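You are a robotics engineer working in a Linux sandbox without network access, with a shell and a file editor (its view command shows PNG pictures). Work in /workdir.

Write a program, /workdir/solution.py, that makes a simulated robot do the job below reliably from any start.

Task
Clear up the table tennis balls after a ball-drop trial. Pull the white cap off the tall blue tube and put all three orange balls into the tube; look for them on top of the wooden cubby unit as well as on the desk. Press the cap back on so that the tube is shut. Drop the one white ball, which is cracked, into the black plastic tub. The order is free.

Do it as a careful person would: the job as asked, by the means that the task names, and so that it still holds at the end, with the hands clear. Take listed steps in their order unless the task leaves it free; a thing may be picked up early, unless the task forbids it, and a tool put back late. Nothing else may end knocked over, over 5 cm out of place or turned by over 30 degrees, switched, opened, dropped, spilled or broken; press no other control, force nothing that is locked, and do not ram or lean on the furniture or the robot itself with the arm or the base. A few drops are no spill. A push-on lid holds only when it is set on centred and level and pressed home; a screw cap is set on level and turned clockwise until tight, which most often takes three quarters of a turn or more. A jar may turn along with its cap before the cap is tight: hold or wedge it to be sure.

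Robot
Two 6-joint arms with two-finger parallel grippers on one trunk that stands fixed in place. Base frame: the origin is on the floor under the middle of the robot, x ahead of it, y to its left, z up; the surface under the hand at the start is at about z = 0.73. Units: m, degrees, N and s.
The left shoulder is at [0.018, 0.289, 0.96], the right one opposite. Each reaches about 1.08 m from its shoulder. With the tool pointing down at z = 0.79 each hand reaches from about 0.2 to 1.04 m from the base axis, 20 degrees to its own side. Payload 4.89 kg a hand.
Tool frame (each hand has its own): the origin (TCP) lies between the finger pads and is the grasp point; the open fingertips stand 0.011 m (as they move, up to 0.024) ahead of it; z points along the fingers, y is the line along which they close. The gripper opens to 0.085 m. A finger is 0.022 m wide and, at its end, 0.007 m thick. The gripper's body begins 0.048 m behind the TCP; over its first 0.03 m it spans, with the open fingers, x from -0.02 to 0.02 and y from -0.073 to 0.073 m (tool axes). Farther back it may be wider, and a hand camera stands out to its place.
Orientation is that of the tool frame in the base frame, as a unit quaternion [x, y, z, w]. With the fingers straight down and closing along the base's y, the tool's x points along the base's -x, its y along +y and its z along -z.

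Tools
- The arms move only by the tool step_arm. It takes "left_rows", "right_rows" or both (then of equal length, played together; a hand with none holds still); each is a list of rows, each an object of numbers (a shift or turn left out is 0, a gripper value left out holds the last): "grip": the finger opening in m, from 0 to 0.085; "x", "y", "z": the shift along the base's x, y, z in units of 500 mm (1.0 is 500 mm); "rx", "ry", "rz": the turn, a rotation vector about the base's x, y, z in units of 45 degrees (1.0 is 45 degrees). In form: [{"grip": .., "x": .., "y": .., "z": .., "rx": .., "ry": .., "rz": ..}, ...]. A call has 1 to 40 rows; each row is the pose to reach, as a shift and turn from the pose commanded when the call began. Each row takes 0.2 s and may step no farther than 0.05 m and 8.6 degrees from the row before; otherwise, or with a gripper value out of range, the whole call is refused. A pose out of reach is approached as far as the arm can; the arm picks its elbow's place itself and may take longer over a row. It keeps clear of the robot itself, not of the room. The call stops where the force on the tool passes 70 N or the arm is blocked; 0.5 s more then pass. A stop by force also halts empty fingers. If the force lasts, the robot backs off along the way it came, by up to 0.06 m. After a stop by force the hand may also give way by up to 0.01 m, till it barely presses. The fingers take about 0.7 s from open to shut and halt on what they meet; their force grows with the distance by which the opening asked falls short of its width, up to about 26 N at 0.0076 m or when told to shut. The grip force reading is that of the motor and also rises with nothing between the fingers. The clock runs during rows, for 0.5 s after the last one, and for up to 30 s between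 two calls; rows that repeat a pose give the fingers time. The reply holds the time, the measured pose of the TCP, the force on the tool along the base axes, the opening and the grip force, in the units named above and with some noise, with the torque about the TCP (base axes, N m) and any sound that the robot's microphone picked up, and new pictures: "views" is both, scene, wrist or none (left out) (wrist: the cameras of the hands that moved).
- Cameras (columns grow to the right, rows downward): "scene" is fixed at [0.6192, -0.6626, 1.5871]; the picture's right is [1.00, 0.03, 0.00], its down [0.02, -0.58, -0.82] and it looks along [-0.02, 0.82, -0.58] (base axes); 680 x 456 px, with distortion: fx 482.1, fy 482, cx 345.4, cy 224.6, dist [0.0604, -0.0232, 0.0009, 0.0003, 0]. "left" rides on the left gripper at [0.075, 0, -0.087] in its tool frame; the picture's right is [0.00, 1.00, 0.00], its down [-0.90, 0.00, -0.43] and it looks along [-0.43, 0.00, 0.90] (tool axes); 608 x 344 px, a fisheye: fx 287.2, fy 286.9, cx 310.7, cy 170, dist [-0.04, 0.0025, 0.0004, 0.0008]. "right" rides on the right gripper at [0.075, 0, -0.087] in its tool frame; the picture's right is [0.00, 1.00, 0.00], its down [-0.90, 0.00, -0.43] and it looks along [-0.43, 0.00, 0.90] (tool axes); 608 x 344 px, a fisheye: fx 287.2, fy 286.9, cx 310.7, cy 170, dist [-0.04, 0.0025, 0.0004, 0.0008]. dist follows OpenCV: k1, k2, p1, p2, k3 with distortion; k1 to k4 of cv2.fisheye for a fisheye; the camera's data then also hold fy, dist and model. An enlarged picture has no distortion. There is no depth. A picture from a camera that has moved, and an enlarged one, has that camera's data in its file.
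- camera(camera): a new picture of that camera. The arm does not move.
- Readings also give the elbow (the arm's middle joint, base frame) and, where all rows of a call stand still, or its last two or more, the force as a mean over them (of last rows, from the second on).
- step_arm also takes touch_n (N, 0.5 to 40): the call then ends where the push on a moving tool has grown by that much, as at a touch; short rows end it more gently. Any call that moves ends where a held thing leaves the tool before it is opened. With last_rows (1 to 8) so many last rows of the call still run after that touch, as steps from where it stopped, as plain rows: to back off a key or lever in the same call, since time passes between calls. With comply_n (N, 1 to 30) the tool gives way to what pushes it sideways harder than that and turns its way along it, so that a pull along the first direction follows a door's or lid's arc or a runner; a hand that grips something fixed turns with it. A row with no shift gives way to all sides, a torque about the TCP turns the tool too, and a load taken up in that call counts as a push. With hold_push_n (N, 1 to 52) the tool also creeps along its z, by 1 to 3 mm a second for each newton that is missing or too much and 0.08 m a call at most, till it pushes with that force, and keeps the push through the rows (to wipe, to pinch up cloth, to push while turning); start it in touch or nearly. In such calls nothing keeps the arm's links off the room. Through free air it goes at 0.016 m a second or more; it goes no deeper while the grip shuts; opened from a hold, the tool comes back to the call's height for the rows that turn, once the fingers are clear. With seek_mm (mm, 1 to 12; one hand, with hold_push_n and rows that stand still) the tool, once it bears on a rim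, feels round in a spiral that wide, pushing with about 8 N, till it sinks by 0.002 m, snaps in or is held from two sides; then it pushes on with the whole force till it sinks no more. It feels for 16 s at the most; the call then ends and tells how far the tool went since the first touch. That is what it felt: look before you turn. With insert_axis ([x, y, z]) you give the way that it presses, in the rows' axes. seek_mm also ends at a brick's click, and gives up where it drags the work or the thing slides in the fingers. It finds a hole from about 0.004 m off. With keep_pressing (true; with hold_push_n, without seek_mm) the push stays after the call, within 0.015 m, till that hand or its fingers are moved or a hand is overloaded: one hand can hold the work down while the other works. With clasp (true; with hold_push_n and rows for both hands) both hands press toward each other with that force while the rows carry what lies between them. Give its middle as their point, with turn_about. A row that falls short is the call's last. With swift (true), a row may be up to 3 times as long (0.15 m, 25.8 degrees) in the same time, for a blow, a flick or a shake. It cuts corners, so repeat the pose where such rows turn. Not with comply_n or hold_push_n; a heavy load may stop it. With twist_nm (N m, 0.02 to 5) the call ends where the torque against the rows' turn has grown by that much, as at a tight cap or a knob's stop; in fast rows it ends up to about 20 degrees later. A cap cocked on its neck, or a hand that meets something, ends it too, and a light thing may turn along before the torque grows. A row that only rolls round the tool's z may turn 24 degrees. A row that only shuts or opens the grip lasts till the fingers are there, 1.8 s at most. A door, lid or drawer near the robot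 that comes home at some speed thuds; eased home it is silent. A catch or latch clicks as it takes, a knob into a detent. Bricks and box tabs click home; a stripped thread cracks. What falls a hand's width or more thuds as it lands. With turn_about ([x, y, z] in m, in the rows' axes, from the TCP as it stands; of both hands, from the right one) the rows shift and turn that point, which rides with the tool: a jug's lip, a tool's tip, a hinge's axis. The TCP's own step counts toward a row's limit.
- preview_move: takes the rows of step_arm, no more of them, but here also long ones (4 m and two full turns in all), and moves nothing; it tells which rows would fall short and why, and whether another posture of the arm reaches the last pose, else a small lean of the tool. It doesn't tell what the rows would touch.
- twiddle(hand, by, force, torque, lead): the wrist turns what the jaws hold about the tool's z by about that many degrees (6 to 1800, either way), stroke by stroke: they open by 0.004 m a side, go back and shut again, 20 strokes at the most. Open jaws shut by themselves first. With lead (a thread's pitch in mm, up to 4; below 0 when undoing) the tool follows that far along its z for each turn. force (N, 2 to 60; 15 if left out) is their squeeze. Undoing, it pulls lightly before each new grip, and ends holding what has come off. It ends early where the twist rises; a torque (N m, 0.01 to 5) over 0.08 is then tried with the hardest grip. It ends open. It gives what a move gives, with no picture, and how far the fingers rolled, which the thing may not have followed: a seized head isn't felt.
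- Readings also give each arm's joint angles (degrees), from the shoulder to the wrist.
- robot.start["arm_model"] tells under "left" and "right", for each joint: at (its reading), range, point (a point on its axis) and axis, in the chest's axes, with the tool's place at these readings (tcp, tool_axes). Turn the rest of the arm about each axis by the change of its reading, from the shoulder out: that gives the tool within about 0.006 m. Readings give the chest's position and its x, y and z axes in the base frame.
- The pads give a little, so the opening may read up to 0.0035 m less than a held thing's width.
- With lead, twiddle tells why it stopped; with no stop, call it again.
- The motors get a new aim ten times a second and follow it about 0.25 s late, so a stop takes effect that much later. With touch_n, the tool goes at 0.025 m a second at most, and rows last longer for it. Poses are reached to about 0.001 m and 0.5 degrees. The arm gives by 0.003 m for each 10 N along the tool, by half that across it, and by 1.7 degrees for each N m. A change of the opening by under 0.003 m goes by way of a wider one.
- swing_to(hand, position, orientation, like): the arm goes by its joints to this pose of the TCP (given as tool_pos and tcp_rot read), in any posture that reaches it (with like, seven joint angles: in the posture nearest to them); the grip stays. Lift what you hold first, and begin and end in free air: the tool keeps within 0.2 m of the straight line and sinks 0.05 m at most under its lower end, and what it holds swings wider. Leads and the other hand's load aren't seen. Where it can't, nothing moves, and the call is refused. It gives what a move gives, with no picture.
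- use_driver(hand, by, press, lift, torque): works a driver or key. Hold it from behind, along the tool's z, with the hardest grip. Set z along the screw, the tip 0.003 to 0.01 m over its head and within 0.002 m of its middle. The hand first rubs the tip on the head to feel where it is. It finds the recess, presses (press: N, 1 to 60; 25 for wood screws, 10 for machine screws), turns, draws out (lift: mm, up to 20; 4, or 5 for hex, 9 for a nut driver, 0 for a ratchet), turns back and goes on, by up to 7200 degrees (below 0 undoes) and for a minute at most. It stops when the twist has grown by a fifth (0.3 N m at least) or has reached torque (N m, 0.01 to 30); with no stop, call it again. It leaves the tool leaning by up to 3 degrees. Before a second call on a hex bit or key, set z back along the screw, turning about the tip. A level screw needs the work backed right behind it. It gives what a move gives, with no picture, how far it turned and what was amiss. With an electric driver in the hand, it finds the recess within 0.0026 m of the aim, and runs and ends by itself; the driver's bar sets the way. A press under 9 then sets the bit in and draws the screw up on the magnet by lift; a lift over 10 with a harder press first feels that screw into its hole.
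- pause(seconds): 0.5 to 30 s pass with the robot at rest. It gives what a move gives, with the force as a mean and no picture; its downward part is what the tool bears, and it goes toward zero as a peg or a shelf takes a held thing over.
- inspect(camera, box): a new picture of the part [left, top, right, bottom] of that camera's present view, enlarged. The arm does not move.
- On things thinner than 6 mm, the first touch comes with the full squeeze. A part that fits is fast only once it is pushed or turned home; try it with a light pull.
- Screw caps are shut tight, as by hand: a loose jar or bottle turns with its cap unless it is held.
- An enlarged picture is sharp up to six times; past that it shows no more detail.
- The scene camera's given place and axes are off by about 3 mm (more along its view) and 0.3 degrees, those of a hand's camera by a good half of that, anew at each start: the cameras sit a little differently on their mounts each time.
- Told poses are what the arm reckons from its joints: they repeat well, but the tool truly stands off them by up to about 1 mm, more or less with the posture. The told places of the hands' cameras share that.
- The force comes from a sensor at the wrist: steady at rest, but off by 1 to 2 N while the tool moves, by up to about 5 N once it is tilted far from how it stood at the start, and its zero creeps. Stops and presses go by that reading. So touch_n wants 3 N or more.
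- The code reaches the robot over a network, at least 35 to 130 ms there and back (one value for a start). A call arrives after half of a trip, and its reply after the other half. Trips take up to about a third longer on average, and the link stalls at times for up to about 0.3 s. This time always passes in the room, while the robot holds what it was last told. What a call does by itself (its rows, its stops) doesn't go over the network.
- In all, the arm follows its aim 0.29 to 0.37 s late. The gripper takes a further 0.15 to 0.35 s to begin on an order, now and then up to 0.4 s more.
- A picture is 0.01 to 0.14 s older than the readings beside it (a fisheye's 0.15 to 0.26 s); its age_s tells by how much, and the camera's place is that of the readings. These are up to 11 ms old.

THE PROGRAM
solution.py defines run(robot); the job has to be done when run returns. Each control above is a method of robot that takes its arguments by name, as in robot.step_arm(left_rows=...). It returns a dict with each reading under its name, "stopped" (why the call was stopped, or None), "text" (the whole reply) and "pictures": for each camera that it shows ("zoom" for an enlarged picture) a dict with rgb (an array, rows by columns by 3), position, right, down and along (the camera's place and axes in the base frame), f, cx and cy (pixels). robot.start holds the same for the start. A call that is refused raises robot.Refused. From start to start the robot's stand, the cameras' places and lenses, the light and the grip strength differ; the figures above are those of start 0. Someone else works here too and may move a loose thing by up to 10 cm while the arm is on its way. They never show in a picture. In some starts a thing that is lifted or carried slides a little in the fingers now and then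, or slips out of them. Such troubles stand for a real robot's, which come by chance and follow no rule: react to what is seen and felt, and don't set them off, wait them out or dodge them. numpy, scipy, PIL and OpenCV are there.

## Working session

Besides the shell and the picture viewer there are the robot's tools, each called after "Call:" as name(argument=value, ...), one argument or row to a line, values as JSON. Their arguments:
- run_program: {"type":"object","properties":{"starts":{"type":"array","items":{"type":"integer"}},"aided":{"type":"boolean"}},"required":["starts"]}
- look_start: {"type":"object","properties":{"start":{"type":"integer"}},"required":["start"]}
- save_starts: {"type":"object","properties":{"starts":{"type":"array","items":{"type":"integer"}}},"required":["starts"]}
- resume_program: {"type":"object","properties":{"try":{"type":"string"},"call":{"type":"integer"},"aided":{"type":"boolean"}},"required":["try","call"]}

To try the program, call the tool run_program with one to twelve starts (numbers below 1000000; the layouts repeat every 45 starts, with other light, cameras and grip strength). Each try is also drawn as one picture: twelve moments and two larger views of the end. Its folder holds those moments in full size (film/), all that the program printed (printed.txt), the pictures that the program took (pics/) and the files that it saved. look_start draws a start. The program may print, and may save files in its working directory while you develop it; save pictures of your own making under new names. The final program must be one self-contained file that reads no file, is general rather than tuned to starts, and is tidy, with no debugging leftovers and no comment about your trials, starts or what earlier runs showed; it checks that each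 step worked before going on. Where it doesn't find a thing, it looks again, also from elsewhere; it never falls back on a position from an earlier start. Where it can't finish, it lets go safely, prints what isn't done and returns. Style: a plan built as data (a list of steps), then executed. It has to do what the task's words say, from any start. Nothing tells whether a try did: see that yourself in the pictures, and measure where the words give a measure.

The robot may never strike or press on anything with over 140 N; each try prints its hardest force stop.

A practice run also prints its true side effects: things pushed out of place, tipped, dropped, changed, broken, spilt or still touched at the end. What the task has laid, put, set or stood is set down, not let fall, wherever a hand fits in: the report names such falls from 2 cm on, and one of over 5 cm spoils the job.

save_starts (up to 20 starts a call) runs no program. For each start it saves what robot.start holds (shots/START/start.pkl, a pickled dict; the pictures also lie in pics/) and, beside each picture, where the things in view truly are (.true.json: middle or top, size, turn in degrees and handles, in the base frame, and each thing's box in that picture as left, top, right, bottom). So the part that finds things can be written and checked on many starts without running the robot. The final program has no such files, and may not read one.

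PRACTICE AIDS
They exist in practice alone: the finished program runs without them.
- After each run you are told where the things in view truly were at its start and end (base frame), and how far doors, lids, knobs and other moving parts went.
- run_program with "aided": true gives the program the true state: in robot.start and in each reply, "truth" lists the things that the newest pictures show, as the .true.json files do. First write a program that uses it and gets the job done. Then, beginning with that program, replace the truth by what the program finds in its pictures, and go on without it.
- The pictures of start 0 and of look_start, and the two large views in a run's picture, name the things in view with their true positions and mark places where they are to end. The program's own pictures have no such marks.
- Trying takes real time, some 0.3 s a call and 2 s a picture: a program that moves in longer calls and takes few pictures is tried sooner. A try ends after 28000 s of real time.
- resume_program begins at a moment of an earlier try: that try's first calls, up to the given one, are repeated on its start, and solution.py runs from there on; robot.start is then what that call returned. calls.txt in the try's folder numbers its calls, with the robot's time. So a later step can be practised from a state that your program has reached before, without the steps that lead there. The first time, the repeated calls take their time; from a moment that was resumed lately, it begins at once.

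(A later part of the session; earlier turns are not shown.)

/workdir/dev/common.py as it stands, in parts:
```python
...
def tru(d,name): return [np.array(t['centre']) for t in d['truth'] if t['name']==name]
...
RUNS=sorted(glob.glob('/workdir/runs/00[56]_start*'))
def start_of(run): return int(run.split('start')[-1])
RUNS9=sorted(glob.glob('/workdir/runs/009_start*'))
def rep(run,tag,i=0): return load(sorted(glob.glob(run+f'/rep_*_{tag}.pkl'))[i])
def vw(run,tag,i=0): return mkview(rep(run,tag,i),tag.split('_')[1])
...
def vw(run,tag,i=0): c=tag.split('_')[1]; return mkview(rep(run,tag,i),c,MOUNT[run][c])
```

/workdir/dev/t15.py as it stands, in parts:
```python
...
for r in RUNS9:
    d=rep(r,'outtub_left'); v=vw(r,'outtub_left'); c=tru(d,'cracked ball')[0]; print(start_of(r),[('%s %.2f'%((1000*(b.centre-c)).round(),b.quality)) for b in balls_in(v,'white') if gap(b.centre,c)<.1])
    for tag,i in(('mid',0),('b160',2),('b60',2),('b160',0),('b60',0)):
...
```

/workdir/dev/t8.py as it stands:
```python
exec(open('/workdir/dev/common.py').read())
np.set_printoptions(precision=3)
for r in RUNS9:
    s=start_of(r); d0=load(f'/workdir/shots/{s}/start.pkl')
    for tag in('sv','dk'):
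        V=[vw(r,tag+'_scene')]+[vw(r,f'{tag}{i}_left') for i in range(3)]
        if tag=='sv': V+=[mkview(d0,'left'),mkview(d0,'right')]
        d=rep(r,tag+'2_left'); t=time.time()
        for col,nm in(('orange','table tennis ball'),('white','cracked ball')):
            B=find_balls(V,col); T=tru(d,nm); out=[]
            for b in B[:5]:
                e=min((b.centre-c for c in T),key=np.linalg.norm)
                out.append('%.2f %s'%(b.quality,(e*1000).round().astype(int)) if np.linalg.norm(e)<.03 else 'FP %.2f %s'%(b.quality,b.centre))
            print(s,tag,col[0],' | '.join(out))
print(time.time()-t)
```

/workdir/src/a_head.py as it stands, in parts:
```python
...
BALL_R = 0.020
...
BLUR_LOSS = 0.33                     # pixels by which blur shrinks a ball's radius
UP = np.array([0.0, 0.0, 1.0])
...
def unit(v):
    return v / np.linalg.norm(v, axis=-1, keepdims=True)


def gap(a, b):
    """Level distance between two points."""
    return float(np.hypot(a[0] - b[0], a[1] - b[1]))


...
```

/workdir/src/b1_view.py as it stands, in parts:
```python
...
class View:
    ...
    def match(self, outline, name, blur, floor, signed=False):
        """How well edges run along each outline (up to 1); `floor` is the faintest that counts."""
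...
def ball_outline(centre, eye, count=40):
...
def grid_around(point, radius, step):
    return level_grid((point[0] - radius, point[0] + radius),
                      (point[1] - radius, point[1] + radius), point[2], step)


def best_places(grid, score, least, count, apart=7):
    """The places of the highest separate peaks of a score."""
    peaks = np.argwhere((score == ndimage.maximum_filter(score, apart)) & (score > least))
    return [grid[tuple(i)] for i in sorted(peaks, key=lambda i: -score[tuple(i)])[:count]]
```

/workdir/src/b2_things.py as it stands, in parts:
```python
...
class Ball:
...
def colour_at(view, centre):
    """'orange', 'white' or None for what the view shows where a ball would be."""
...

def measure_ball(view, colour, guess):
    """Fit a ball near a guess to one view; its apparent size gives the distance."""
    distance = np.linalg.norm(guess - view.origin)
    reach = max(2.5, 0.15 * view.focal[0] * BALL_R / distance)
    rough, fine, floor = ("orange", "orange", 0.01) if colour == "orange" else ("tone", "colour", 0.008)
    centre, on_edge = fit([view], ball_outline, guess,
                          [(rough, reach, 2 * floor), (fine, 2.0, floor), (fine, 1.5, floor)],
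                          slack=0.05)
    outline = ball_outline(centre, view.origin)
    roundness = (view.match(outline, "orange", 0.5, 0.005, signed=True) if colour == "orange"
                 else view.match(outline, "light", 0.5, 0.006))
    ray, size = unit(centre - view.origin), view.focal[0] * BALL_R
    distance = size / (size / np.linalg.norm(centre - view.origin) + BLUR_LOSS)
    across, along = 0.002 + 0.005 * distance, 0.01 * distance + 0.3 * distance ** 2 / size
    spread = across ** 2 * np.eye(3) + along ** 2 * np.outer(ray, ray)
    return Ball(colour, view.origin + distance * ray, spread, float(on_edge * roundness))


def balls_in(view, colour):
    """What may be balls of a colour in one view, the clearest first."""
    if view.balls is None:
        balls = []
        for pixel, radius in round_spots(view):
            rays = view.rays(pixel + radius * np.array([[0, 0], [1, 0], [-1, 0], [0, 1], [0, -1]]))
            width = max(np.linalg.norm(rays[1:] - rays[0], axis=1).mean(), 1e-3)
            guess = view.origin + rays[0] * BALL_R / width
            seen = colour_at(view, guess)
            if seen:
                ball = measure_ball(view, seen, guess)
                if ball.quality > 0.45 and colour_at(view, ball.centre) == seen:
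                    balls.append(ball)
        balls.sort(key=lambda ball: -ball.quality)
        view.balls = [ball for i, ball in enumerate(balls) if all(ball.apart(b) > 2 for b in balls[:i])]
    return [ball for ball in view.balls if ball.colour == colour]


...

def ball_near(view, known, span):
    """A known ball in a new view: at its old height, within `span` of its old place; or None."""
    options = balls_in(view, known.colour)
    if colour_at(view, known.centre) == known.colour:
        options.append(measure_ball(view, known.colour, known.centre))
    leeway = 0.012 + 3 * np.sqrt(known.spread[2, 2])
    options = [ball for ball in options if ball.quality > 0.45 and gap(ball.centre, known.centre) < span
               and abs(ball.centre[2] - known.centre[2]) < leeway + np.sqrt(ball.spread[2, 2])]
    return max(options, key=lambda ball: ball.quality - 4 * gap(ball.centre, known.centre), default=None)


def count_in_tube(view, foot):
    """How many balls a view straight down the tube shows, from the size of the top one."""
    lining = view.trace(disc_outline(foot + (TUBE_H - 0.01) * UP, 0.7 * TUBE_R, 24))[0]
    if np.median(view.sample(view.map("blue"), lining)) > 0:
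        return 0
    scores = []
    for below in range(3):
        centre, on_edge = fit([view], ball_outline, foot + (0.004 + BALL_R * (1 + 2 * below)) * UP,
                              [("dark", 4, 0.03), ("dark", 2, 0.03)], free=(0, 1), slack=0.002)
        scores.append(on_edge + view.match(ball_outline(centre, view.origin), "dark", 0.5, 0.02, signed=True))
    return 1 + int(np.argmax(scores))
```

View /workdir/dev/m1.png

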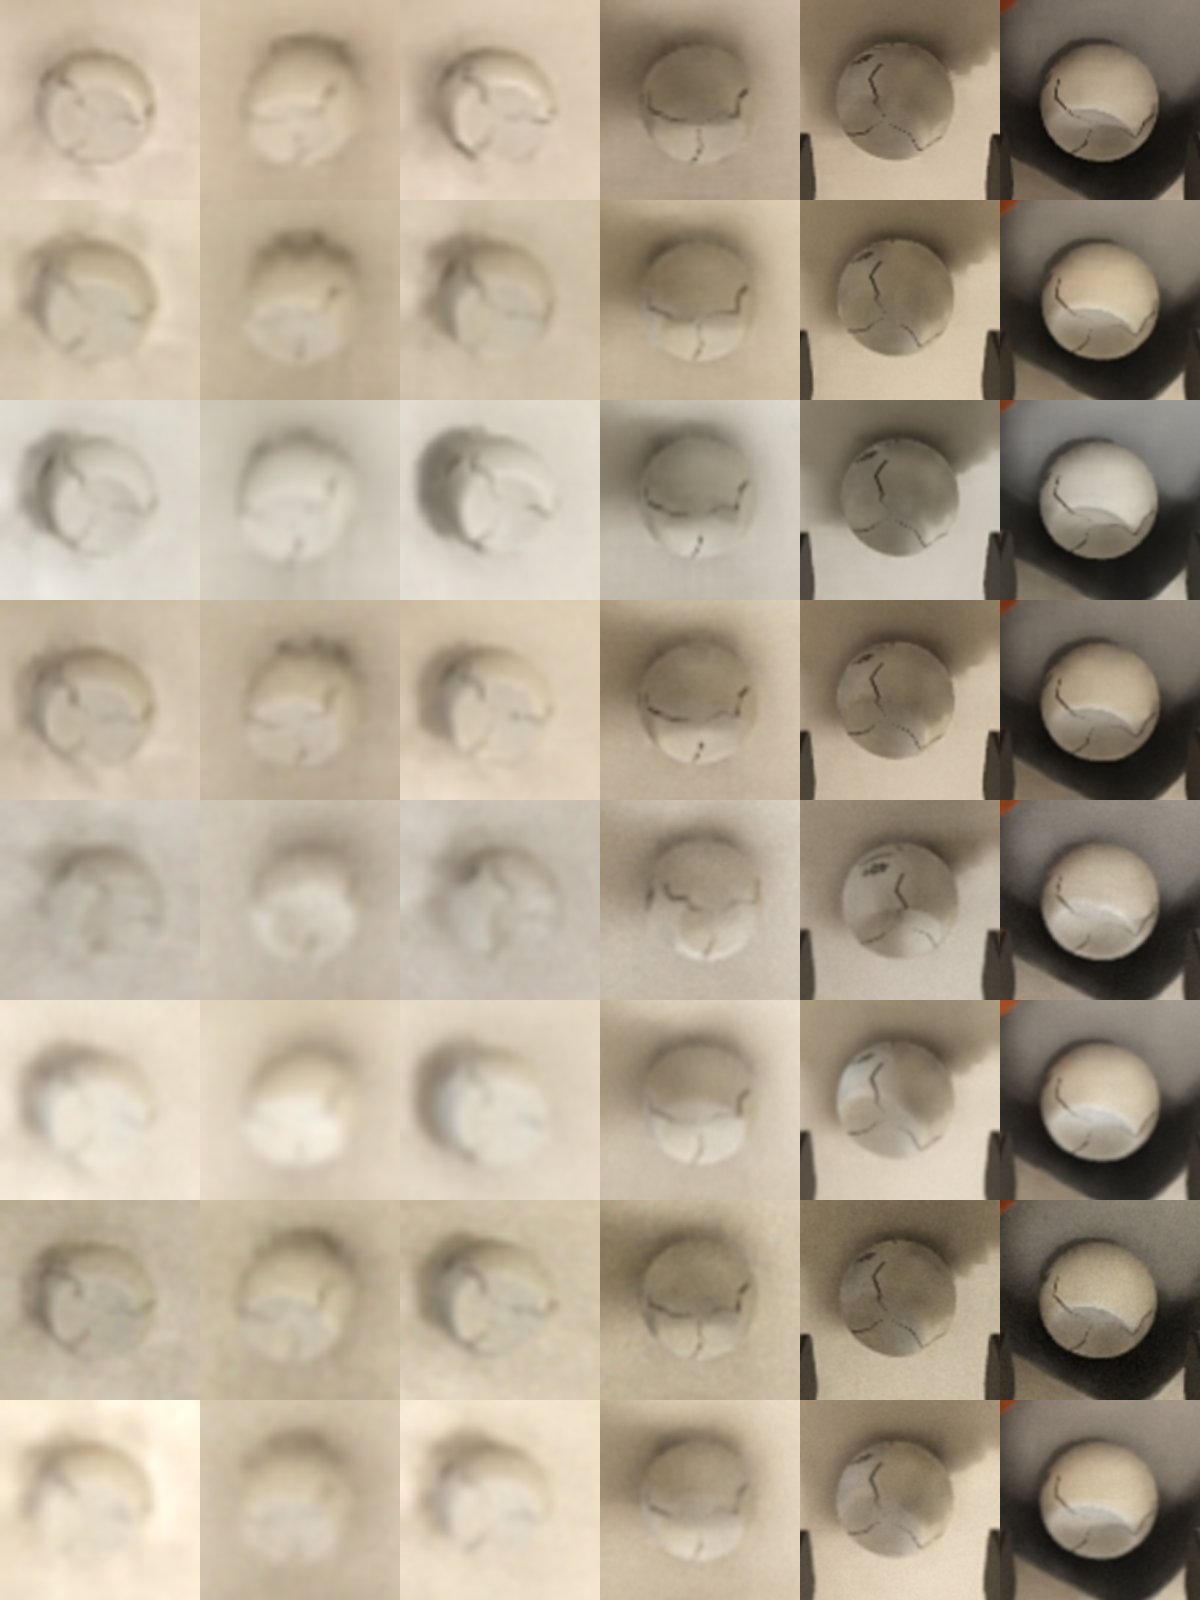

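```bash
cd /workdir && python3 - <<'EOF'
s=open('src/b2_things.py').read()
a=s.index('def measure_ball'); b=s.index('def balls_in')
s=s[:a]+'''def roundness(view, colour, centres):
    """How clearly the view shows a ball's outline at each of some places."""
    outlines = ball_outline(centres, view.origin, 28)
    if colour == "orange":
        return view.match(outlines, "orange", 0.7, 0.005, signed=True)
    return view.match(outlines, "light", 0.7, 0.004)


def measure_ball(view, colour, guess, reach=2.5, slack=0.05):
    """Fit a ball near a guess to one view; its apparent size gives the distance."""
    name, floor = ("orange", 0.01) if colour == "orange" else ("colour", 0.006)
    centre, on_edge = fit([view], ball_outline, guess,
                          [(name, reach, floor), (name, 2.0, floor), (name, 1.5, floor)], slack=slack)
    quality = float(roundness(view, colour, centre) * (1 + on_edge) / 2)
    ray, size = unit(centre - view.origin), view.focal[0] * BALL_R
    distance = size / (size / np.linalg.norm(centre - view.origin) + BLUR_LOSS)
    across, along = 0.002 + 0.005 * distance, 0.01 * distance + 0.3 * distance ** 2 / size
    spread = across ** 2 * np.eye(3) + along ** 2 * np.outer(ray, ray)
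    return Ball(colour, view.origin + distance * ray, spread, quality)


'''+s[b:]
s=s.replace("ball = measure_ball(view, seen, guess)","ball = measure_ball(view, seen, guess, max(2.5, 0.12 * radius))")
s=s.replace("ball.quality > 0.45 and colour_at(view, ball.centre) == seen","ball.quality > 0.5 and colour_at(view, ball.centre) == seen")
a=s.index('def ball_near'); b=s.index('def count_in_tube')
s=s[:a]+'''def balls_near(view, colour, place, span, least):
    """Balls at the height of a place and within `span` of it, the likeliest first."""
    grid = grid_around(place, span, 1.3 * np.linalg.norm(place - view.origin) / view.focal[0])
    balls = [measure_ball(view, colour, guess, slack=(0.01, 0.01, 0.004))
             for guess in best_places(grid, roundness(view, colour, grid), 0.3, 12, apart=11)
             if colour_at(view, guess) == colour]
    return sorted((ball for ball in balls if ball.quality > least),
                  key=lambda ball: gap(ball.centre, place) - ball.quality)


'''+s[b:]
open('src/b2_things.py','w').write(s)
EOF
cat > dev/t17.py <<'EOF'
exec(open('/workdir/dev/common.py').read())
for r in RUNS9:
    print(start_of(r))
    for tag,i,sp in(('mid',0,.12),('b160',2,.12),('b60',2,.02),('b160',0,.12),('b60',0,.02),('outtub',0,.09)):
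        d=rep(r,tag+'_left',i); v=vw(r,tag+'_left',i); c=tru(d,'cracked ball')[0]; t=time.time(); B=balls_near(v,'white',c+np.array([.4,.3,0])*sp+.006*UP,sp,.3)
        print('    ',tag,*['%s %.2f |'%((1000*(b.centre-c)).round(),b.quality) for b in B[:3]],'%.1f'%(time.time()-t))
for r in RUNS:
    d=rep(r,'outtub_left'); v=vw(r,'outtub_left'); c=tru(d,'cracked ball')[0]; print(start_of(r),*['%s %.2f |'%((1000*(b.centre-c)).round(),b.quality) for b in balls_near(v,'white',c+[.01,.01,.003],.09,.3)[:3]])
EOF
python3 dev/t17.py; python3 dev/t8.py | grep ' w '
```

```text
11
     mid [ 2. -6. 19.] 0.65 | [ 39. -28.  18.] 0.35 | [ 26. -66.  16.] 0.39 | 0.2
     b160 [ 0. -1.  7.] 0.60 | [-13.   2.   7.] 0.53 | [ 11. -27.  10.] 0.32 | 0.6
     b60 [ 1. -1.  3.] 0.86 | 0.0
     b160 [ 1. -1.  5.] 0.89 | [-50. -45.  11.] 0.36 | [  0. 128.  11.] 0.30 | 0.5
     b60 [ 1. -1.  3.] 0.97 | [ 10. -11.   8.] 0.33 | 0.0
     outtub [-1.  0.  8.] 0.97 | [15. 46. 11.] 0.42 | 0.2
12
     mid [ -5. -11.  17.] 0.51 | [  6. -51.  17.] 0.31 | [ 20. -67.  17.] 0.31 | 0.2
     b160 [-14.   4.  10.] 0.59 | [ 10. -29.  11.] 0.34 | [ 63. -28.   8.] 0.33 | 0.5
     b60 [ 0. -2.  3.] 0.87 | 0.0
     b160 [ 1. -1.  4.] 0.92 | [-42. -51.   8.] 0.41 | [-55. -49.  10.] 0.41 | 0.6
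     b60 [ 1. -1.  3.] 0.93 | 0.0
     outtub [-1. -0.  8.] 0.98 | [ 8. 42. 11.] 0.32 | 0.2
13
     mid [ -3. -14.  18.] 0.39 | 0.2
     b160 [-14.   4.   8.] 0.60 | [  9. -31.  11.] 0.32 | 0.5
     b60 [-1. -0.  3.] 0.81 | [-5. -7.  8.] 0.53 | 0.0
     b160 [-1. -1.  6.] 0.71 | [-56. -51.  10.] 0.49 | [109. 106.  11.] 0.31 | 0.5
     b60 [ 0. -1.  3.] 0.96 | [-7. 10.  8.] 0.38 | 0.0
     outtub [-1.  0.  8.] 0.98 | [ 5. 46. 10.] 0.35 | 0.3
14
     mid [  1. -12.  18.] 0.44 | [ 40. -28.  18.] 0.41 | [ 36. -45.  17.] 0.33 | 0.3
     b160 [ 0. -1.  7.] 0.64 | [-13.   0.   8.] 0.56 | [ 11. -33.   8.] 0.31 | 0.6
     b60 [ 1. -1.  3.] 0.83 | 0.0
     b160 [ 1. -2.  4.] 0.95 | [-49. -51.   9.] 0.40 | 0.5
     b60 [ 1. -1.  3.] 0.92 | 0.0
     outtub [ 0. -1.  8.] 0.97 | [-32.  37.  11.] 0.34 | 0.2
15
     mid [ 70. -36.  17.] 0.34 | [ 3. -7. 18.] 0.31 | [ 22. -68.  17.] 0.32 | 0.2
     b160 [-11.   5.   9.] 0.57 | [ 11. -30.  11.] 0.35 | 0.6
     b60 [1. 1. 3.] 0.78 | [  1. -13.   3.] 0.33 | 0.0
     b160 [-0. -0.  7.] 0.88 | [ 4. 51. 10.] 0.39 | [-1. 39. 10.] 0.34 | 0.4
     b60 [ 1. -1.  3.] 0.96 | 0.0
     outtub [-1.  1. 10.] 0.98 | 0.2
16
     mid [10. -8. 17.] 0.49 | 0.1
     b160 [-12.   4.   8.] 0.50 | [ 1. -1.  6.] 0.47 | 0.5
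     b60 [ 1. -1.  3.] 0.76 | 0.0
     b160 [ 1. -1.  5.] 0.91 | [110. 106.  10.] 0.38 | [-57. -50.   8.] 0.40 | 0.5
     b60 [ 1. -1.  3.] 0.95 | 0.0
     outtub [-1.  1.  8.] 0.98 | [ 7. 45. 11.] 0.32 | [-24.  43.  11.] 0.30 | 0.2
17
     mid [ -1. -11.  17.] 0.51 | [ 37. -32.  17.] 0.33 | [ 25. -68.  17.] 0.36 | 0.2
     b160 [-1.  0.  6.] 0.61 | [-10.   9.   8.] 0.47 | [ 16. -35.   8.] 0.35 | 0.6
     b60 [-4. -3.  8.] 0.62 | [-11. -11.   5.] 0.34 | 0.0
     b160 [-0. -1.  4.] 0.91 | [  0. 125.   7.] 0.37 | [ 28. -52.  12.] 0.34 | 0.5
     b60 [-0. -1.  3.] 0.95 | 0.1
     outtub [-2. -0.  7.] 0.97 | [-23.  44.  11.] 0.36 | [ 9. 45. 10.] 0.32 | 0.2
18
     mid [-6. -6. 17.] 0.45 | [ 15. -66.  17.] 0.32 | 0.2
     b160 [-12.   4.   9.] 0.57 | 0.6
     b60 [ 1. -1.  2.] 0.87 | 0.0
     b160 [-0. -1.  5.] 0.86 | [-52. -51.   9.] 0.40 | 0.4
     b60 [ 0. -1.  3.] 0.96 | 0.0
     outtub [-2. -0.  9.] 0.97 | [ 4. 44. 10.] 0.37 | 0.2
3 [-0.  1.  7.] 0.98 |
10 [-0.  2.  6.] 0.98 | [ 3. 44.  8.] 0.38 |
2 [0. 2. 7.] 0.98 |
4 [-1. -0.  7.] 0.73 | [-70. -42.   8.] 0.34 |
5 [-1.  3.  6.] 0.99 | [16. 54.  7.] 0.37 |
6 [-1.  1.  8.] 0.98 |
7 [0. 0. 7.] 0.99 | [12. 44.  8.] 0.37 | [ 2. 43.  7.] 0.35 |
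8 [-0.  2.  6.] 0.98 | [10. 51.  9.] 0.33 |
9 [-1.  2.  7.] 0.98 | [ 6. 49.  8.] 0.35 | [-35.  37.   7.] 0.31 |
11 sv w 4.28 [ 1 -1  3] | FP 0.80 [0.563 0.416 0.905] | FP 0.58 [ 0.729 -0.409  0.746]
11 dk w 1.62 [ 0  2 15] | FP 0.67 [ 0.729 -0.408  0.745] | 0.60 [  6  -2 -13]
12 sv w 4.15 [ 4 -2 -2] | FP 0.96 [ 0.877 -0.47   0.895] | FP 0.94 [ 0.543 -0.114  0.886] | FP 0.90 [ 0.528 -0.074  0.949] | FP 0.77 [ 0.499 -0.116  0.851]
12 dk w FP 0.68 [ 0.741 -0.092  1.031] | FP 0.67 [ 0.542 -0.203  1.167] | FP 0.59 [1.013 0.354 0.951]
13 sv w 3.96 [ 0 -1  3] | FP 0.80 [ 0.651 -0.462  1.097] | FP 0.71 [ 0.721 -0.346  0.754] | FP 0.71 [0.77  0.325 0.803] | FP 0.69 [1.172 0.522 0.758]
13 dk w FP 0.79 [0.477 0.242 0.784] | FP 0.51 [ 0.501 -0.098  0.847]
14 sv w 3.89 [ 3 -2  2] | FP 0.76 [ 0.836 -0.471  0.898] | FP 0.71 [ 0.656 -0.109  0.97 ] | FP 0.70 [ 0.726 -0.4    0.755] | FP 0.60 [ 0.63  -0.117  1.119]
14 dk w FP 0.85 [ 0.735 -0.126  0.972] | FP 0.82 [ 0.729 -0.406  0.75 ] | 0.70 [ 3 -3  9]
15 sv w 3.48 [2 0 3] | FP 0.96 [1.184 0.484 0.765] | FP 0.75 [0.805 0.275 0.824] | FP 0.66 [0.998 0.345 0.987]
15 dk w 
16 sv w 3.93 [ 2 -1  6] | FP 1.20 [0.716 0.275 0.887] | FP 0.81 [ 0.726 -0.348  0.752] | FP 0.72 [ 0.738 -0.092  0.97 ] | FP 0.70 [ 0.826 -0.394  0.92 ]
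16 dk w FP 0.77 [ 0.728 -0.352  0.748] | FP 0.75 [ 0.733 -0.086  0.982] | FP 0.59 [ 0.503 -0.095  0.852]
17 sv w 3.21 [-1 -1  4] | FP 1.14 [1.145 0.489 0.745] | FP 0.96 [0.559 0.414 0.908] | FP 0.86 [ 0.608 -0.238  1.018] | FP 0.69 [0.732 0.262 0.861]
17 dk w 1.37 [ 0 -5  8] | FP 0.61 [1.159 0.493 0.734]
18 sv w 4.13 [ 2 -2  3] | FP 0.95 [ 0.926 -0.611  0.846] | FP 0.94 [ 0.863 -0.452  0.907] | FP 0.53 [ 0.547 -0.126  0.878]
18 dk w 1.16 [ 2 -6  1]
```

```bash
cd /workdir && ls -la . src dev && cat src/a_head.py src/b1_view.py
```

```text
.:
total 48
drwxr-xr-x  8 agent agent  4096 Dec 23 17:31 .
drwxr-xr-x 22 root  root   4096 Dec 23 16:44 ..
drwxr-xr-x  2 agent agent  4096 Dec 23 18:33 dev
drwxr-xr-x  2 agent agent  4096 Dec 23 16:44 pics
drwxr-xr-x 22 agent agent  4096 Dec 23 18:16 runs
drwxr-xr-x 47 agent agent  4096 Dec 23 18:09 shots
-rw-r--r--  1 agent agent 12872 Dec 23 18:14 solution.py
drwxr-xr-x  2 agent agent  4096 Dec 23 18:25 src
drwxr-xr-x  3 agent agent  4096 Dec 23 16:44 start0

dev:
total 8020
drwxr-xr-x 2 agent agent    4096 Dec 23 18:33 .
drwxr-xr-x 8 agent agent    4096 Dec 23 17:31 ..
-rw-r--r-- 1 agent agent    1829 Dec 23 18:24 common.py
-rw-r--r-- 1 agent agent     776 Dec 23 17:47 dist.py
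-rw-r--r-- 1 agent agent    1601 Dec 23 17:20 e1.py
-rw-r--r-- 1 agent agent    6119 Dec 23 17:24 e2.py
-rw-r--r-- 1 agent agent    5732 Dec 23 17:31 e3.py
-rw-r--r-- 1 agent agent    1334 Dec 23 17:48 e4.py
-rw-r--r-- 1 agent agent    2409 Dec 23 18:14 e5.py
-rw-r--r-- 1 agent agent    1950 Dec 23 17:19 kin.py
-rw-r--r-- 1 agent agent    2076 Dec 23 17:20 lib.py
-rw-r--r-- 1 agent agent    2258 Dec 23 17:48 log.py
-rw-r--r-- 1 agent agent 1650677 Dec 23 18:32 m1.png
-rw-r--r-- 1 agent agent 4493406 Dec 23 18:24 m2.png
-rw-r--r-- 1 agent agent 1916625 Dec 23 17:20 m3.png
-rw-r--r-- 1 agent agent    1449 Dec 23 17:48 model.py
-rw-r--r-- 1 agent agent     546 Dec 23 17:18 mont.py
-rw-r--r-- 1 agent agent    2630 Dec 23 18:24 mounts.pkl
-rw-r--r-- 1 agent agent     786 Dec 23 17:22 mr.py
-rw-r--r-- 1 agent agent    1385 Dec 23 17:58 t1.py
-rw-r--r-- 1 agent agent    1702 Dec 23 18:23 t10.py
-rw-r--r-- 1 agent agent    1188 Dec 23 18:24 t11.py
-rw-r--r-- 1 agent agent     426 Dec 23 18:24 t12.py
-rw-r--r-- 1 agent agent    1209 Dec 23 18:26 t13.py
-rw-r--r-- 1 agent agent     840 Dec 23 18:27 t14.py
-rw-r--r-- 1 agent agent    1739 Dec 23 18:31 t15.py
-rw-r--r-- 1 agent agent     740 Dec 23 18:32 t16.py
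-rw-r--r-- 1 agent agent     701 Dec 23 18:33 t17.py
-rw-r--r-- 1 agent agent    1276 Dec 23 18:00 t2.py
-rw-r--r-- 1 agent agent    1659 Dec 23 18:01 t3.py
-rw-r--r-- 1 agent agent    1563 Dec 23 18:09 t4.py
-rw-r--r-- 1 agent agent    1755 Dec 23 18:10 t5.py
-rw-r--r-- 1 agent agent    1173 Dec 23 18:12 t6.py
-rw-r--r-- 1 agent agent    1329 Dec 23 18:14 t7.py
-rw-r--r-- 1 agent agent     802 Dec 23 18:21 t8.py
-rw-r--r-- 1 agent agent     797 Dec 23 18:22 t9.py
-rw-r--r-- 1 agent agent     614 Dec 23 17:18 tab.py

src:
total 52
drwxr-xr-x 2 agent agent  4096 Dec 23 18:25 .
drwxr-xr-x 8 agent agent  4096 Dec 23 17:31 ..
-rw-r--r-- 1 agent agent  1583 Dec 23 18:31 a_head.py
-rw-r--r-- 1 agent agent 13701 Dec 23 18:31 b1_view.py
-rw-r--r-- 1 agent agent  8189 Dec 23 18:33 b2_things.py
-rw-r--r-- 1 agent agent  6037 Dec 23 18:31 b3_things.py
-rw-r--r-- 1 agent agent  6787 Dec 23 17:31 c_arm.py
"""Clear up the table tennis balls.

The left hand drops the cracked white ball into the tub. The right hand then holds
the tube from the side while the left pulls the cap off, stands it on the desk,
fetches the three orange balls and presses the cap back on. Every place is measured
in the pictures, and measured again from close by just before it is used.
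"""
from copy import copy
from dataclasses import dataclass
from functools import partial
from itertools import product
from typing import Callable

import cv2
import numpy as np
from scipy import ndimage
from scipy.spatial.transform import Rotation

# Sizes of the things, in metres.
DESK_Z = 0.73
BALL_R = 0.020
TUBE_R, TUBE_H = 0.0245, 0.135
CAP_R, CAP_H = 0.028, 0.022
CAP_SEAT = 0.127                    # lower edge of the shut cap over the tube's foot
TRAY_SIZE = (0.144, 0.194, 0.032)   # inside its rim
TUB_SIZE = (0.128, 0.196, 0.136)

CAMERA_MOUNT = (0.075, 0.0, -0.087)  # a hand's camera in its tool frame, nominally
BLUR_LOSS = 0.33                     # pixels by which blur shrinks a ball's radius
UP = np.array([0.0, 0.0, 1.0])


class Trouble(Exception):
    """A step cannot be finished."""


def unit(v):
    return v / np.linalg.norm(v, axis=-1, keepdims=True)


def gap(a, b):
    """Level distance between two points."""
    return float(np.hypot(a[0] - b[0], a[1] - b[1]))


def level(degrees):
    """Level unit vector with this heading."""
    return np.array([np.cos(np.radians(degrees)), np.sin(np.radians(degrees)), 0.0])


def at_height(point, z):
    return np.array([point[0], point[1], z])


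# ---------------------------------------------------------------------------
# Pictures, and fitting outlines to them
# ---------------------------------------------------------------------------

def finger_reach(opening):
    """How far the fingertips stand ahead of the TCP at this opening."""
    return float(np.interp(opening, [0.0, 0.02, 0.04, 0.06, 0.085],
                           [0.024, 0.0238, 0.0225, 0.019, 0.011]))


def box_corners(xs, ys, zs):
    return np.array([(x, y, z) for x in xs for y in ys for z in zs], float)


class View:
    """A picture with its camera.

    For a hand's camera, `hand` is the tool's (position, rotation, opening) and `mount` the
    camera's place in the tool frame.
    """

    def __init__(self, picture, hand=None, mount=CAMERA_MOUNT):
        self.rgb = picture["rgb"].astype(np.float32)
        self.origin = np.array(picture["position"], float)
        self.axes = np.array([picture["right"], picture["down"], picture["along"]], float)
        self.focal = np.array([picture["f"], picture.get("fy", picture["f"])])
        self.middle = np.array([picture["cx"], picture["cy"]]) - 0.5
        self.dist = np.array(picture.get("dist", np.zeros(5)), float)
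        self.fisheye = picture.get("model") == "fisheye"
        self.hand = hand
        self.clear = np.zeros(self.rgb.shape[:2], np.uint8)     # pixels that show the room
        self.clear[2:-2, 2:-2] = 1
        if self.fisheye:
            rows, columns = np.indices(self.clear.shape)
            self.clear[np.hypot(columns - self.middle[0], rows - self.middle[1])
                       > 1.02 * self.focal[0]] = 0
        if hand is not None:
            self.origin = hand[0] + hand[1].apply(mount)
            self.hide_fingers(*hand)
        self._maps, self.balls = {}, None

    def hide_fingers(self, pos, rot, opening):
        half, tip = opening / 2, finger_reach(opening)
        for side in (-1, 1):
            pad = box_corners((-0.012, 0.012), side * (half + np.array([0, 0.009])), (tip - 0.04, tip))
            back = box_corners((-0.009, 0.009), side * (half + np.array([0, 0.017])),
                               (tip - 0.04, tip - 0.004))
            links = np.vstack([
                box_corners((-0.015, 0.015), side * (half + np.array([-0.002, 0.031])), (tip - 0.036,)),
                box_corners((-0.02, 0.02), side * np.array([0.014, 0.052 + half / 2]), (-0.06,))])
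            for part in (pad, back, links):
                hull = cv2.convexHull(self.project(pos + rot.apply(part)).round().astype(np.int32))
                cv2.fillConvexPoly(self.clear, hull, 0)
        self.clear[-14:] = 0

    def project(self, points):
        """Pixels of points; those behind the camera land far outside the picture."""
        x, y, z = np.moveaxis((np.asarray(points) - self.origin) @ self.axes.T, -1, 0)
        k = self.dist
        if self.fisheye:
            off = np.maximum(np.hypot(x, y), 1e-9)
            angle = np.arctan2(off, z)
            a2 = np.minimum(angle, 1.5) ** 2
            scale = angle * (1 + a2 * (k[0] + a2 * (k[1] + a2 * (k[2] + a2 * k[3])))) / off
            u, v = x * scale, y * scale
        else:
            x, y = x / np.maximum(z, 1e-3), y / np.maximum(z, 1e-3)
            r2 = np.minimum(x * x + y * y, 1.2)
            scale = 1 + r2 * (k[0] + r2 * (k[1] + r2 * k[4]))
            u = x * scale + 2 * k[2] * x * y + k[3] * (r2 + 2 * x * x)
            v = y * scale + 2 * k[3] * x * y + k[2] * (r2 + 2 * y * y)
        return np.stack([u, v], -1) * self.focal + self.middle

    def rays(self, pixels):
        """Unit directions of pixels, in the base frame."""
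        matrix = np.array([[self.focal[0], 0, self.middle[0]], [0, self.focal[1], self.middle[1]],
                           [0, 0, 1]])
        undistort = cv2.fisheye.undistortPoints if self.fisheye else cv2.undistortPoints
        flat = undistort(np.array(pixels, float).reshape(-1, 1, 2), matrix, self.dist)[:, 0]
        return unit(np.c_[flat, np.ones(len(flat))]) @ self.axes

    @staticmethod
    def sample(image, pixels):
        """Interpolated values of an image at any array of pixels."""
        flat = np.clip(pixels, -9, 9999).reshape(-1, 2).astype(np.float32)
        grid = np.zeros((-(-len(flat) // 1024), 1024, 2), np.float32)
        grid.reshape(-1, 2)[:len(flat)] = flat
        values = cv2.remap(image, grid, None, cv2.INTER_LINEAR)
        return values.reshape(-1, *image.shape[2:])[:len(flat)].reshape(
            pixels.shape[:-1] + image.shape[2:])

    def shows(self, pixels):
        return self.sample(self.clear, pixels) > 0

    def map(self, name):
        """A feature of each pixel; the one-channel ones are high on the thing they name."""
        if name not in self._maps:
            soft = cv2.GaussianBlur(self.rgb, (0, 0), 0.8)
            r, g, b = cv2.split(soft)
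            light = (r + g + b) / 3
            self._maps.update({
                "colour": soft / 255,
                "tone": np.log(soft + 20),
                "light": np.log(light + 20),
                "dark": -np.log(light + 20),
                "dim": -light / 255,
                "orange": (r - 0.75 * g - 0.25 * b) / 255,
                "blue": (b - r) / (r + b + 30),
            })
        return self._maps[name]

    def slopes(self, name, blur):
        """Gradient of a one-channel feature, per pixel."""
        if (name, blur) not in self._maps:
            soft = cv2.GaussianBlur(self.map(name), (0, 0), blur)
            self._maps[name, blur] = np.dstack(np.gradient(soft)[::-1])
        return self._maps[name, blur]

    def trace(self, outline):
        """Pixels and outward normals along an outline of short pieces (..., piece, end, xyz).

        A piece runs so that the thing lies on its right in the picture.
        """
        ends = self.project(outline)
        step = ends[..., 1, :] - ends[..., 0, :]
        step /= np.maximum(np.linalg.norm(step, axis=-1, keepdims=True), 1e-9)
        return ends.mean(-2), np.stack([step[..., 1], -step[..., 0]], -1)

    def match(self, outline, name, blur, floor, signed=False):
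        """How well edges run along each outline (up to 1); `floor` is the faintest that counts."""
        pixels, normals = self.trace(outline)
        slope = self.sample(self.slopes(name, blur), pixels)
        across, total = -(slope * normals).sum(-1), (slope * slope).sum(-1)
        if signed:
            votes = across * np.abs(across) / (total + floor ** 2)
        else:
            votes = (2 * across ** 2 - total) / (total + floor ** 2)
        shown = self.shows(pixels)
        return (votes * shown).sum(-1) / np.maximum(shown.sum(-1), 0.6 * shown.shape[-1])

    def edges(self, outline, name, reach, floor):
        """The clearest edge within `reach` pixels of each piece: its pixel, normal and worth."""
        pixels, normals = self.trace(outline)
        offsets = np.arange(-reach - 1, reach + 1.01, 0.5)
        lines = pixels[:, None] + offsets[:, None] * normals[:, None]
        profile = self.sample(self.map(name), lines)
        drop = profile[:, :-2] - profile[:, 2:]
        drop = np.linalg.norm(drop, axis=-1) / np.sqrt(3) if drop.ndim == 3 else drop
        shown = self.shows(lines)
        drop = drop * shown[:, 1:-1]
        peaks = (drop[:, 1:-1] > drop[:, :-2]) & (drop[:, 1:-1] >= drop[:, 2:])
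        nearness = 1 - 0.5 * (offsets[2:-2] / reach) ** 2
        best = np.argmax(np.sqrt(np.maximum(drop[:, 1:-1], 0)) * peaks * nearness, axis=1) + 1
        row = np.arange(len(best))
        before, top, after = (drop[row, best + i] for i in (-1, 0, 1))
        shift = np.clip(0.5 * (before - after) / np.minimum(before - 2 * top + after, -1e-9), -1, 1)
        found = pixels + (offsets[best + 1] + 0.5 * shift)[:, None] * normals
        visible = self.shows(pixels)
        worth = np.clip(top / floor - 0.5, 0, 1) * peaks[row, best - 1] * visible
        return found, normals, worth, visible


def fit(views, outline, guess, passes, free=None, slack=0.02):
    """Fit `outline(pose, eye)` to the edges in some views.

    Each pass is (feature, reach in pixels, faintest edge); `free` lists the parts of the pose
    that may change, and `slack` how far they may before that costs as much as a pixel.
    Returns the pose and the share of the visible outline that lies on an edge.
    """
    start, pose = np.array(guess, float), np.array(guess, float)
    free = list(range(len(pose))) if free is None else list(free)
    slack = np.broadcast_to(slack, pose.shape)[free]
    for name, reach, floor in passes:
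        anchor = pose.copy()
        found = [view.edges(outline(pose, view.origin), name, reach, floor) for view in views]
        worth = np.concatenate([edge[2] for edge in found])

        def misses(trial):
            return np.concatenate([
                ((view.project(outline(trial, view.origin)).mean(-2) - edge[0]) * edge[1]).sum(-1)
                for view, edge in zip(views, found)])

        miss = misses(anchor)
        jacobian = np.stack([(misses(anchor + 1e-4 * np.eye(len(pose))[i]) - miss) / 1e-4
                             for i in free], axis=1)
        step = np.zeros(len(free))
        for scale in np.geomspace(reach, max(0.7, reach / 5), 8):
            weight = worth / (1 + ((miss + jacobian @ step) / scale) ** 2) ** 2
            step = np.linalg.solve((jacobian.T * weight) @ jacobian + np.diag(slack ** -2.0),
                                   -(jacobian.T * weight) @ miss - (anchor - start)[free] / slack ** 2)
        pose[free] += step
    visible = np.concatenate([edge[3] for edge in found])
    on_edge = worth * (np.abs(miss + jacobian @ step) < 1.3)
    return pose, float(on_edge.sum() / max(visible.sum(), 0.5 * len(visible)))


def pieces(points):
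    """A chain of points (..., point, xyz) as an outline."""
    return np.stack([points[..., :-1, :], points[..., 1:, :]], -2)


def arc(centre, radius, first, last, count):
    """Level arc; from a larger angle to a smaller one it outlines a disc seen from above."""
    angles = np.linspace(first, last, count + 1, axis=-1)
    ring = np.stack([np.cos(angles), np.sin(angles), 0 * angles], -1)
    return pieces(centre[..., None, :] + radius * ring / np.cos((last - first) / count / 2).mean())


def ball_outline(centre, eye, count=40):
    sight = centre - eye
    distance = np.linalg.norm(sight, axis=-1, keepdims=True)
    sight = sight / distance
    a = unit(np.cross(sight, [0.03, 1.0, 0.0]))
    b = np.cross(sight, a)
    angles = np.linspace(0, 2 * np.pi, count + 1)[:, None]
    radius = BALL_R * np.sqrt(np.maximum(1 - (BALL_R / distance) ** 2, 0.01)) / np.cos(np.pi / count)
    middle = centre - sight * BALL_R ** 2 / distance
    return pieces(middle[..., None, :] + radius[..., None]
                  * (np.cos(angles) * a[..., None, :] + np.sin(angles) * b[..., None, :]))


def facing(centre, radius, eye):
    """Angle toward the eye round an upright cylinder, and from there to its flanks."""
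    toward = eye[:2] - centre[..., :2]
    return (np.arctan2(toward[..., 1], toward[..., 0]),
            np.arccos(np.minimum(radius / np.maximum(np.linalg.norm(toward, axis=-1), 1e-6), 0.99)))


def flanks(foot, radius, heights, eye, count):
    """The two sides of an upright cylinder between two heights over its foot."""
    toward, spread = facing(foot, radius, eye)
    sides = []
    for angle, (low, high) in ((toward - spread, heights), (toward + spread, heights[::-1])):
        base = foot + radius * np.stack([np.cos(angle), np.sin(angle), 0 * angle], -1)
        sides.append(pieces(base[..., None, :] + np.linspace(low, high, count + 1)[:, None] * UP))
    return np.concatenate(sides, -3)


def near_arc(centre, radius, eye, count):
    """The side of a level circle that faces an eye above it."""
    toward, spread = facing(centre, radius, eye)
    return arc(centre, radius, toward + 0.9 * spread, toward - 0.9 * spread, count)


def disc_outline(centre, radius, count):
    turn = np.zeros(centre.shape[:-1])
    return arc(centre, radius, turn + 2 * np.pi, turn, count)


def cap_outline(top, eye):
    """A cap seen from above: its face and the near side of its lower edge."""
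    return np.concatenate([disc_outline(top, CAP_R, 48),
                           near_arc(top - CAP_H * UP, CAP_R, eye, 14)], -3)


def rim_outline(pose, size, corner, count=12):
    """Straight sides of a level rim with round corners; a pose is (x, y, z, turn in radians)."""
    x, y = size[0] / 2, size[1] / 2
    sides = [((-x, corner - y), (-x, y - corner)), ((corner - x, y), (x - corner, y)),
             ((x, y - corner), (x, corner - y)), ((x - corner, -y), (corner - x, -y))]
    flat = np.concatenate([pieces(np.linspace(a, b, count + 1)) for a, b in sides])
    cos, sin = (f(pose[..., 3])[..., None, None] for f in (np.cos, np.sin))
    return pose[..., None, None, :3] + np.stack(
        [flat[..., 0] * cos - flat[..., 1] * sin, flat[..., 0] * sin + flat[..., 1] * cos,
         0 * flat[..., 0] * cos], -1)


def level_grid(xs, ys, z, step):
    x, y = np.meshgrid(np.arange(xs[0], xs[1], step), np.arange(ys[0], ys[1], step), indexing="ij")
    return np.stack([x, y, np.full_like(x, z)], -1)


def grid_around(point, radius, step):
    return level_grid((point[0] - radius, point[0] + radius),
                      (point[1] - radius, point[1] + radius), point[2], step)


def best_places(grid, score, least, count, apart=7):
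    """The places of the highest separate peaks of a score."""
    peaks = np.argwhere((score == ndimage.maximum_filter(score, apart)) & (score > least))
    return [grid[tuple(i)] for i in sorted(peaks, key=lambda i: -score[tuple(i)])[:count]]
```

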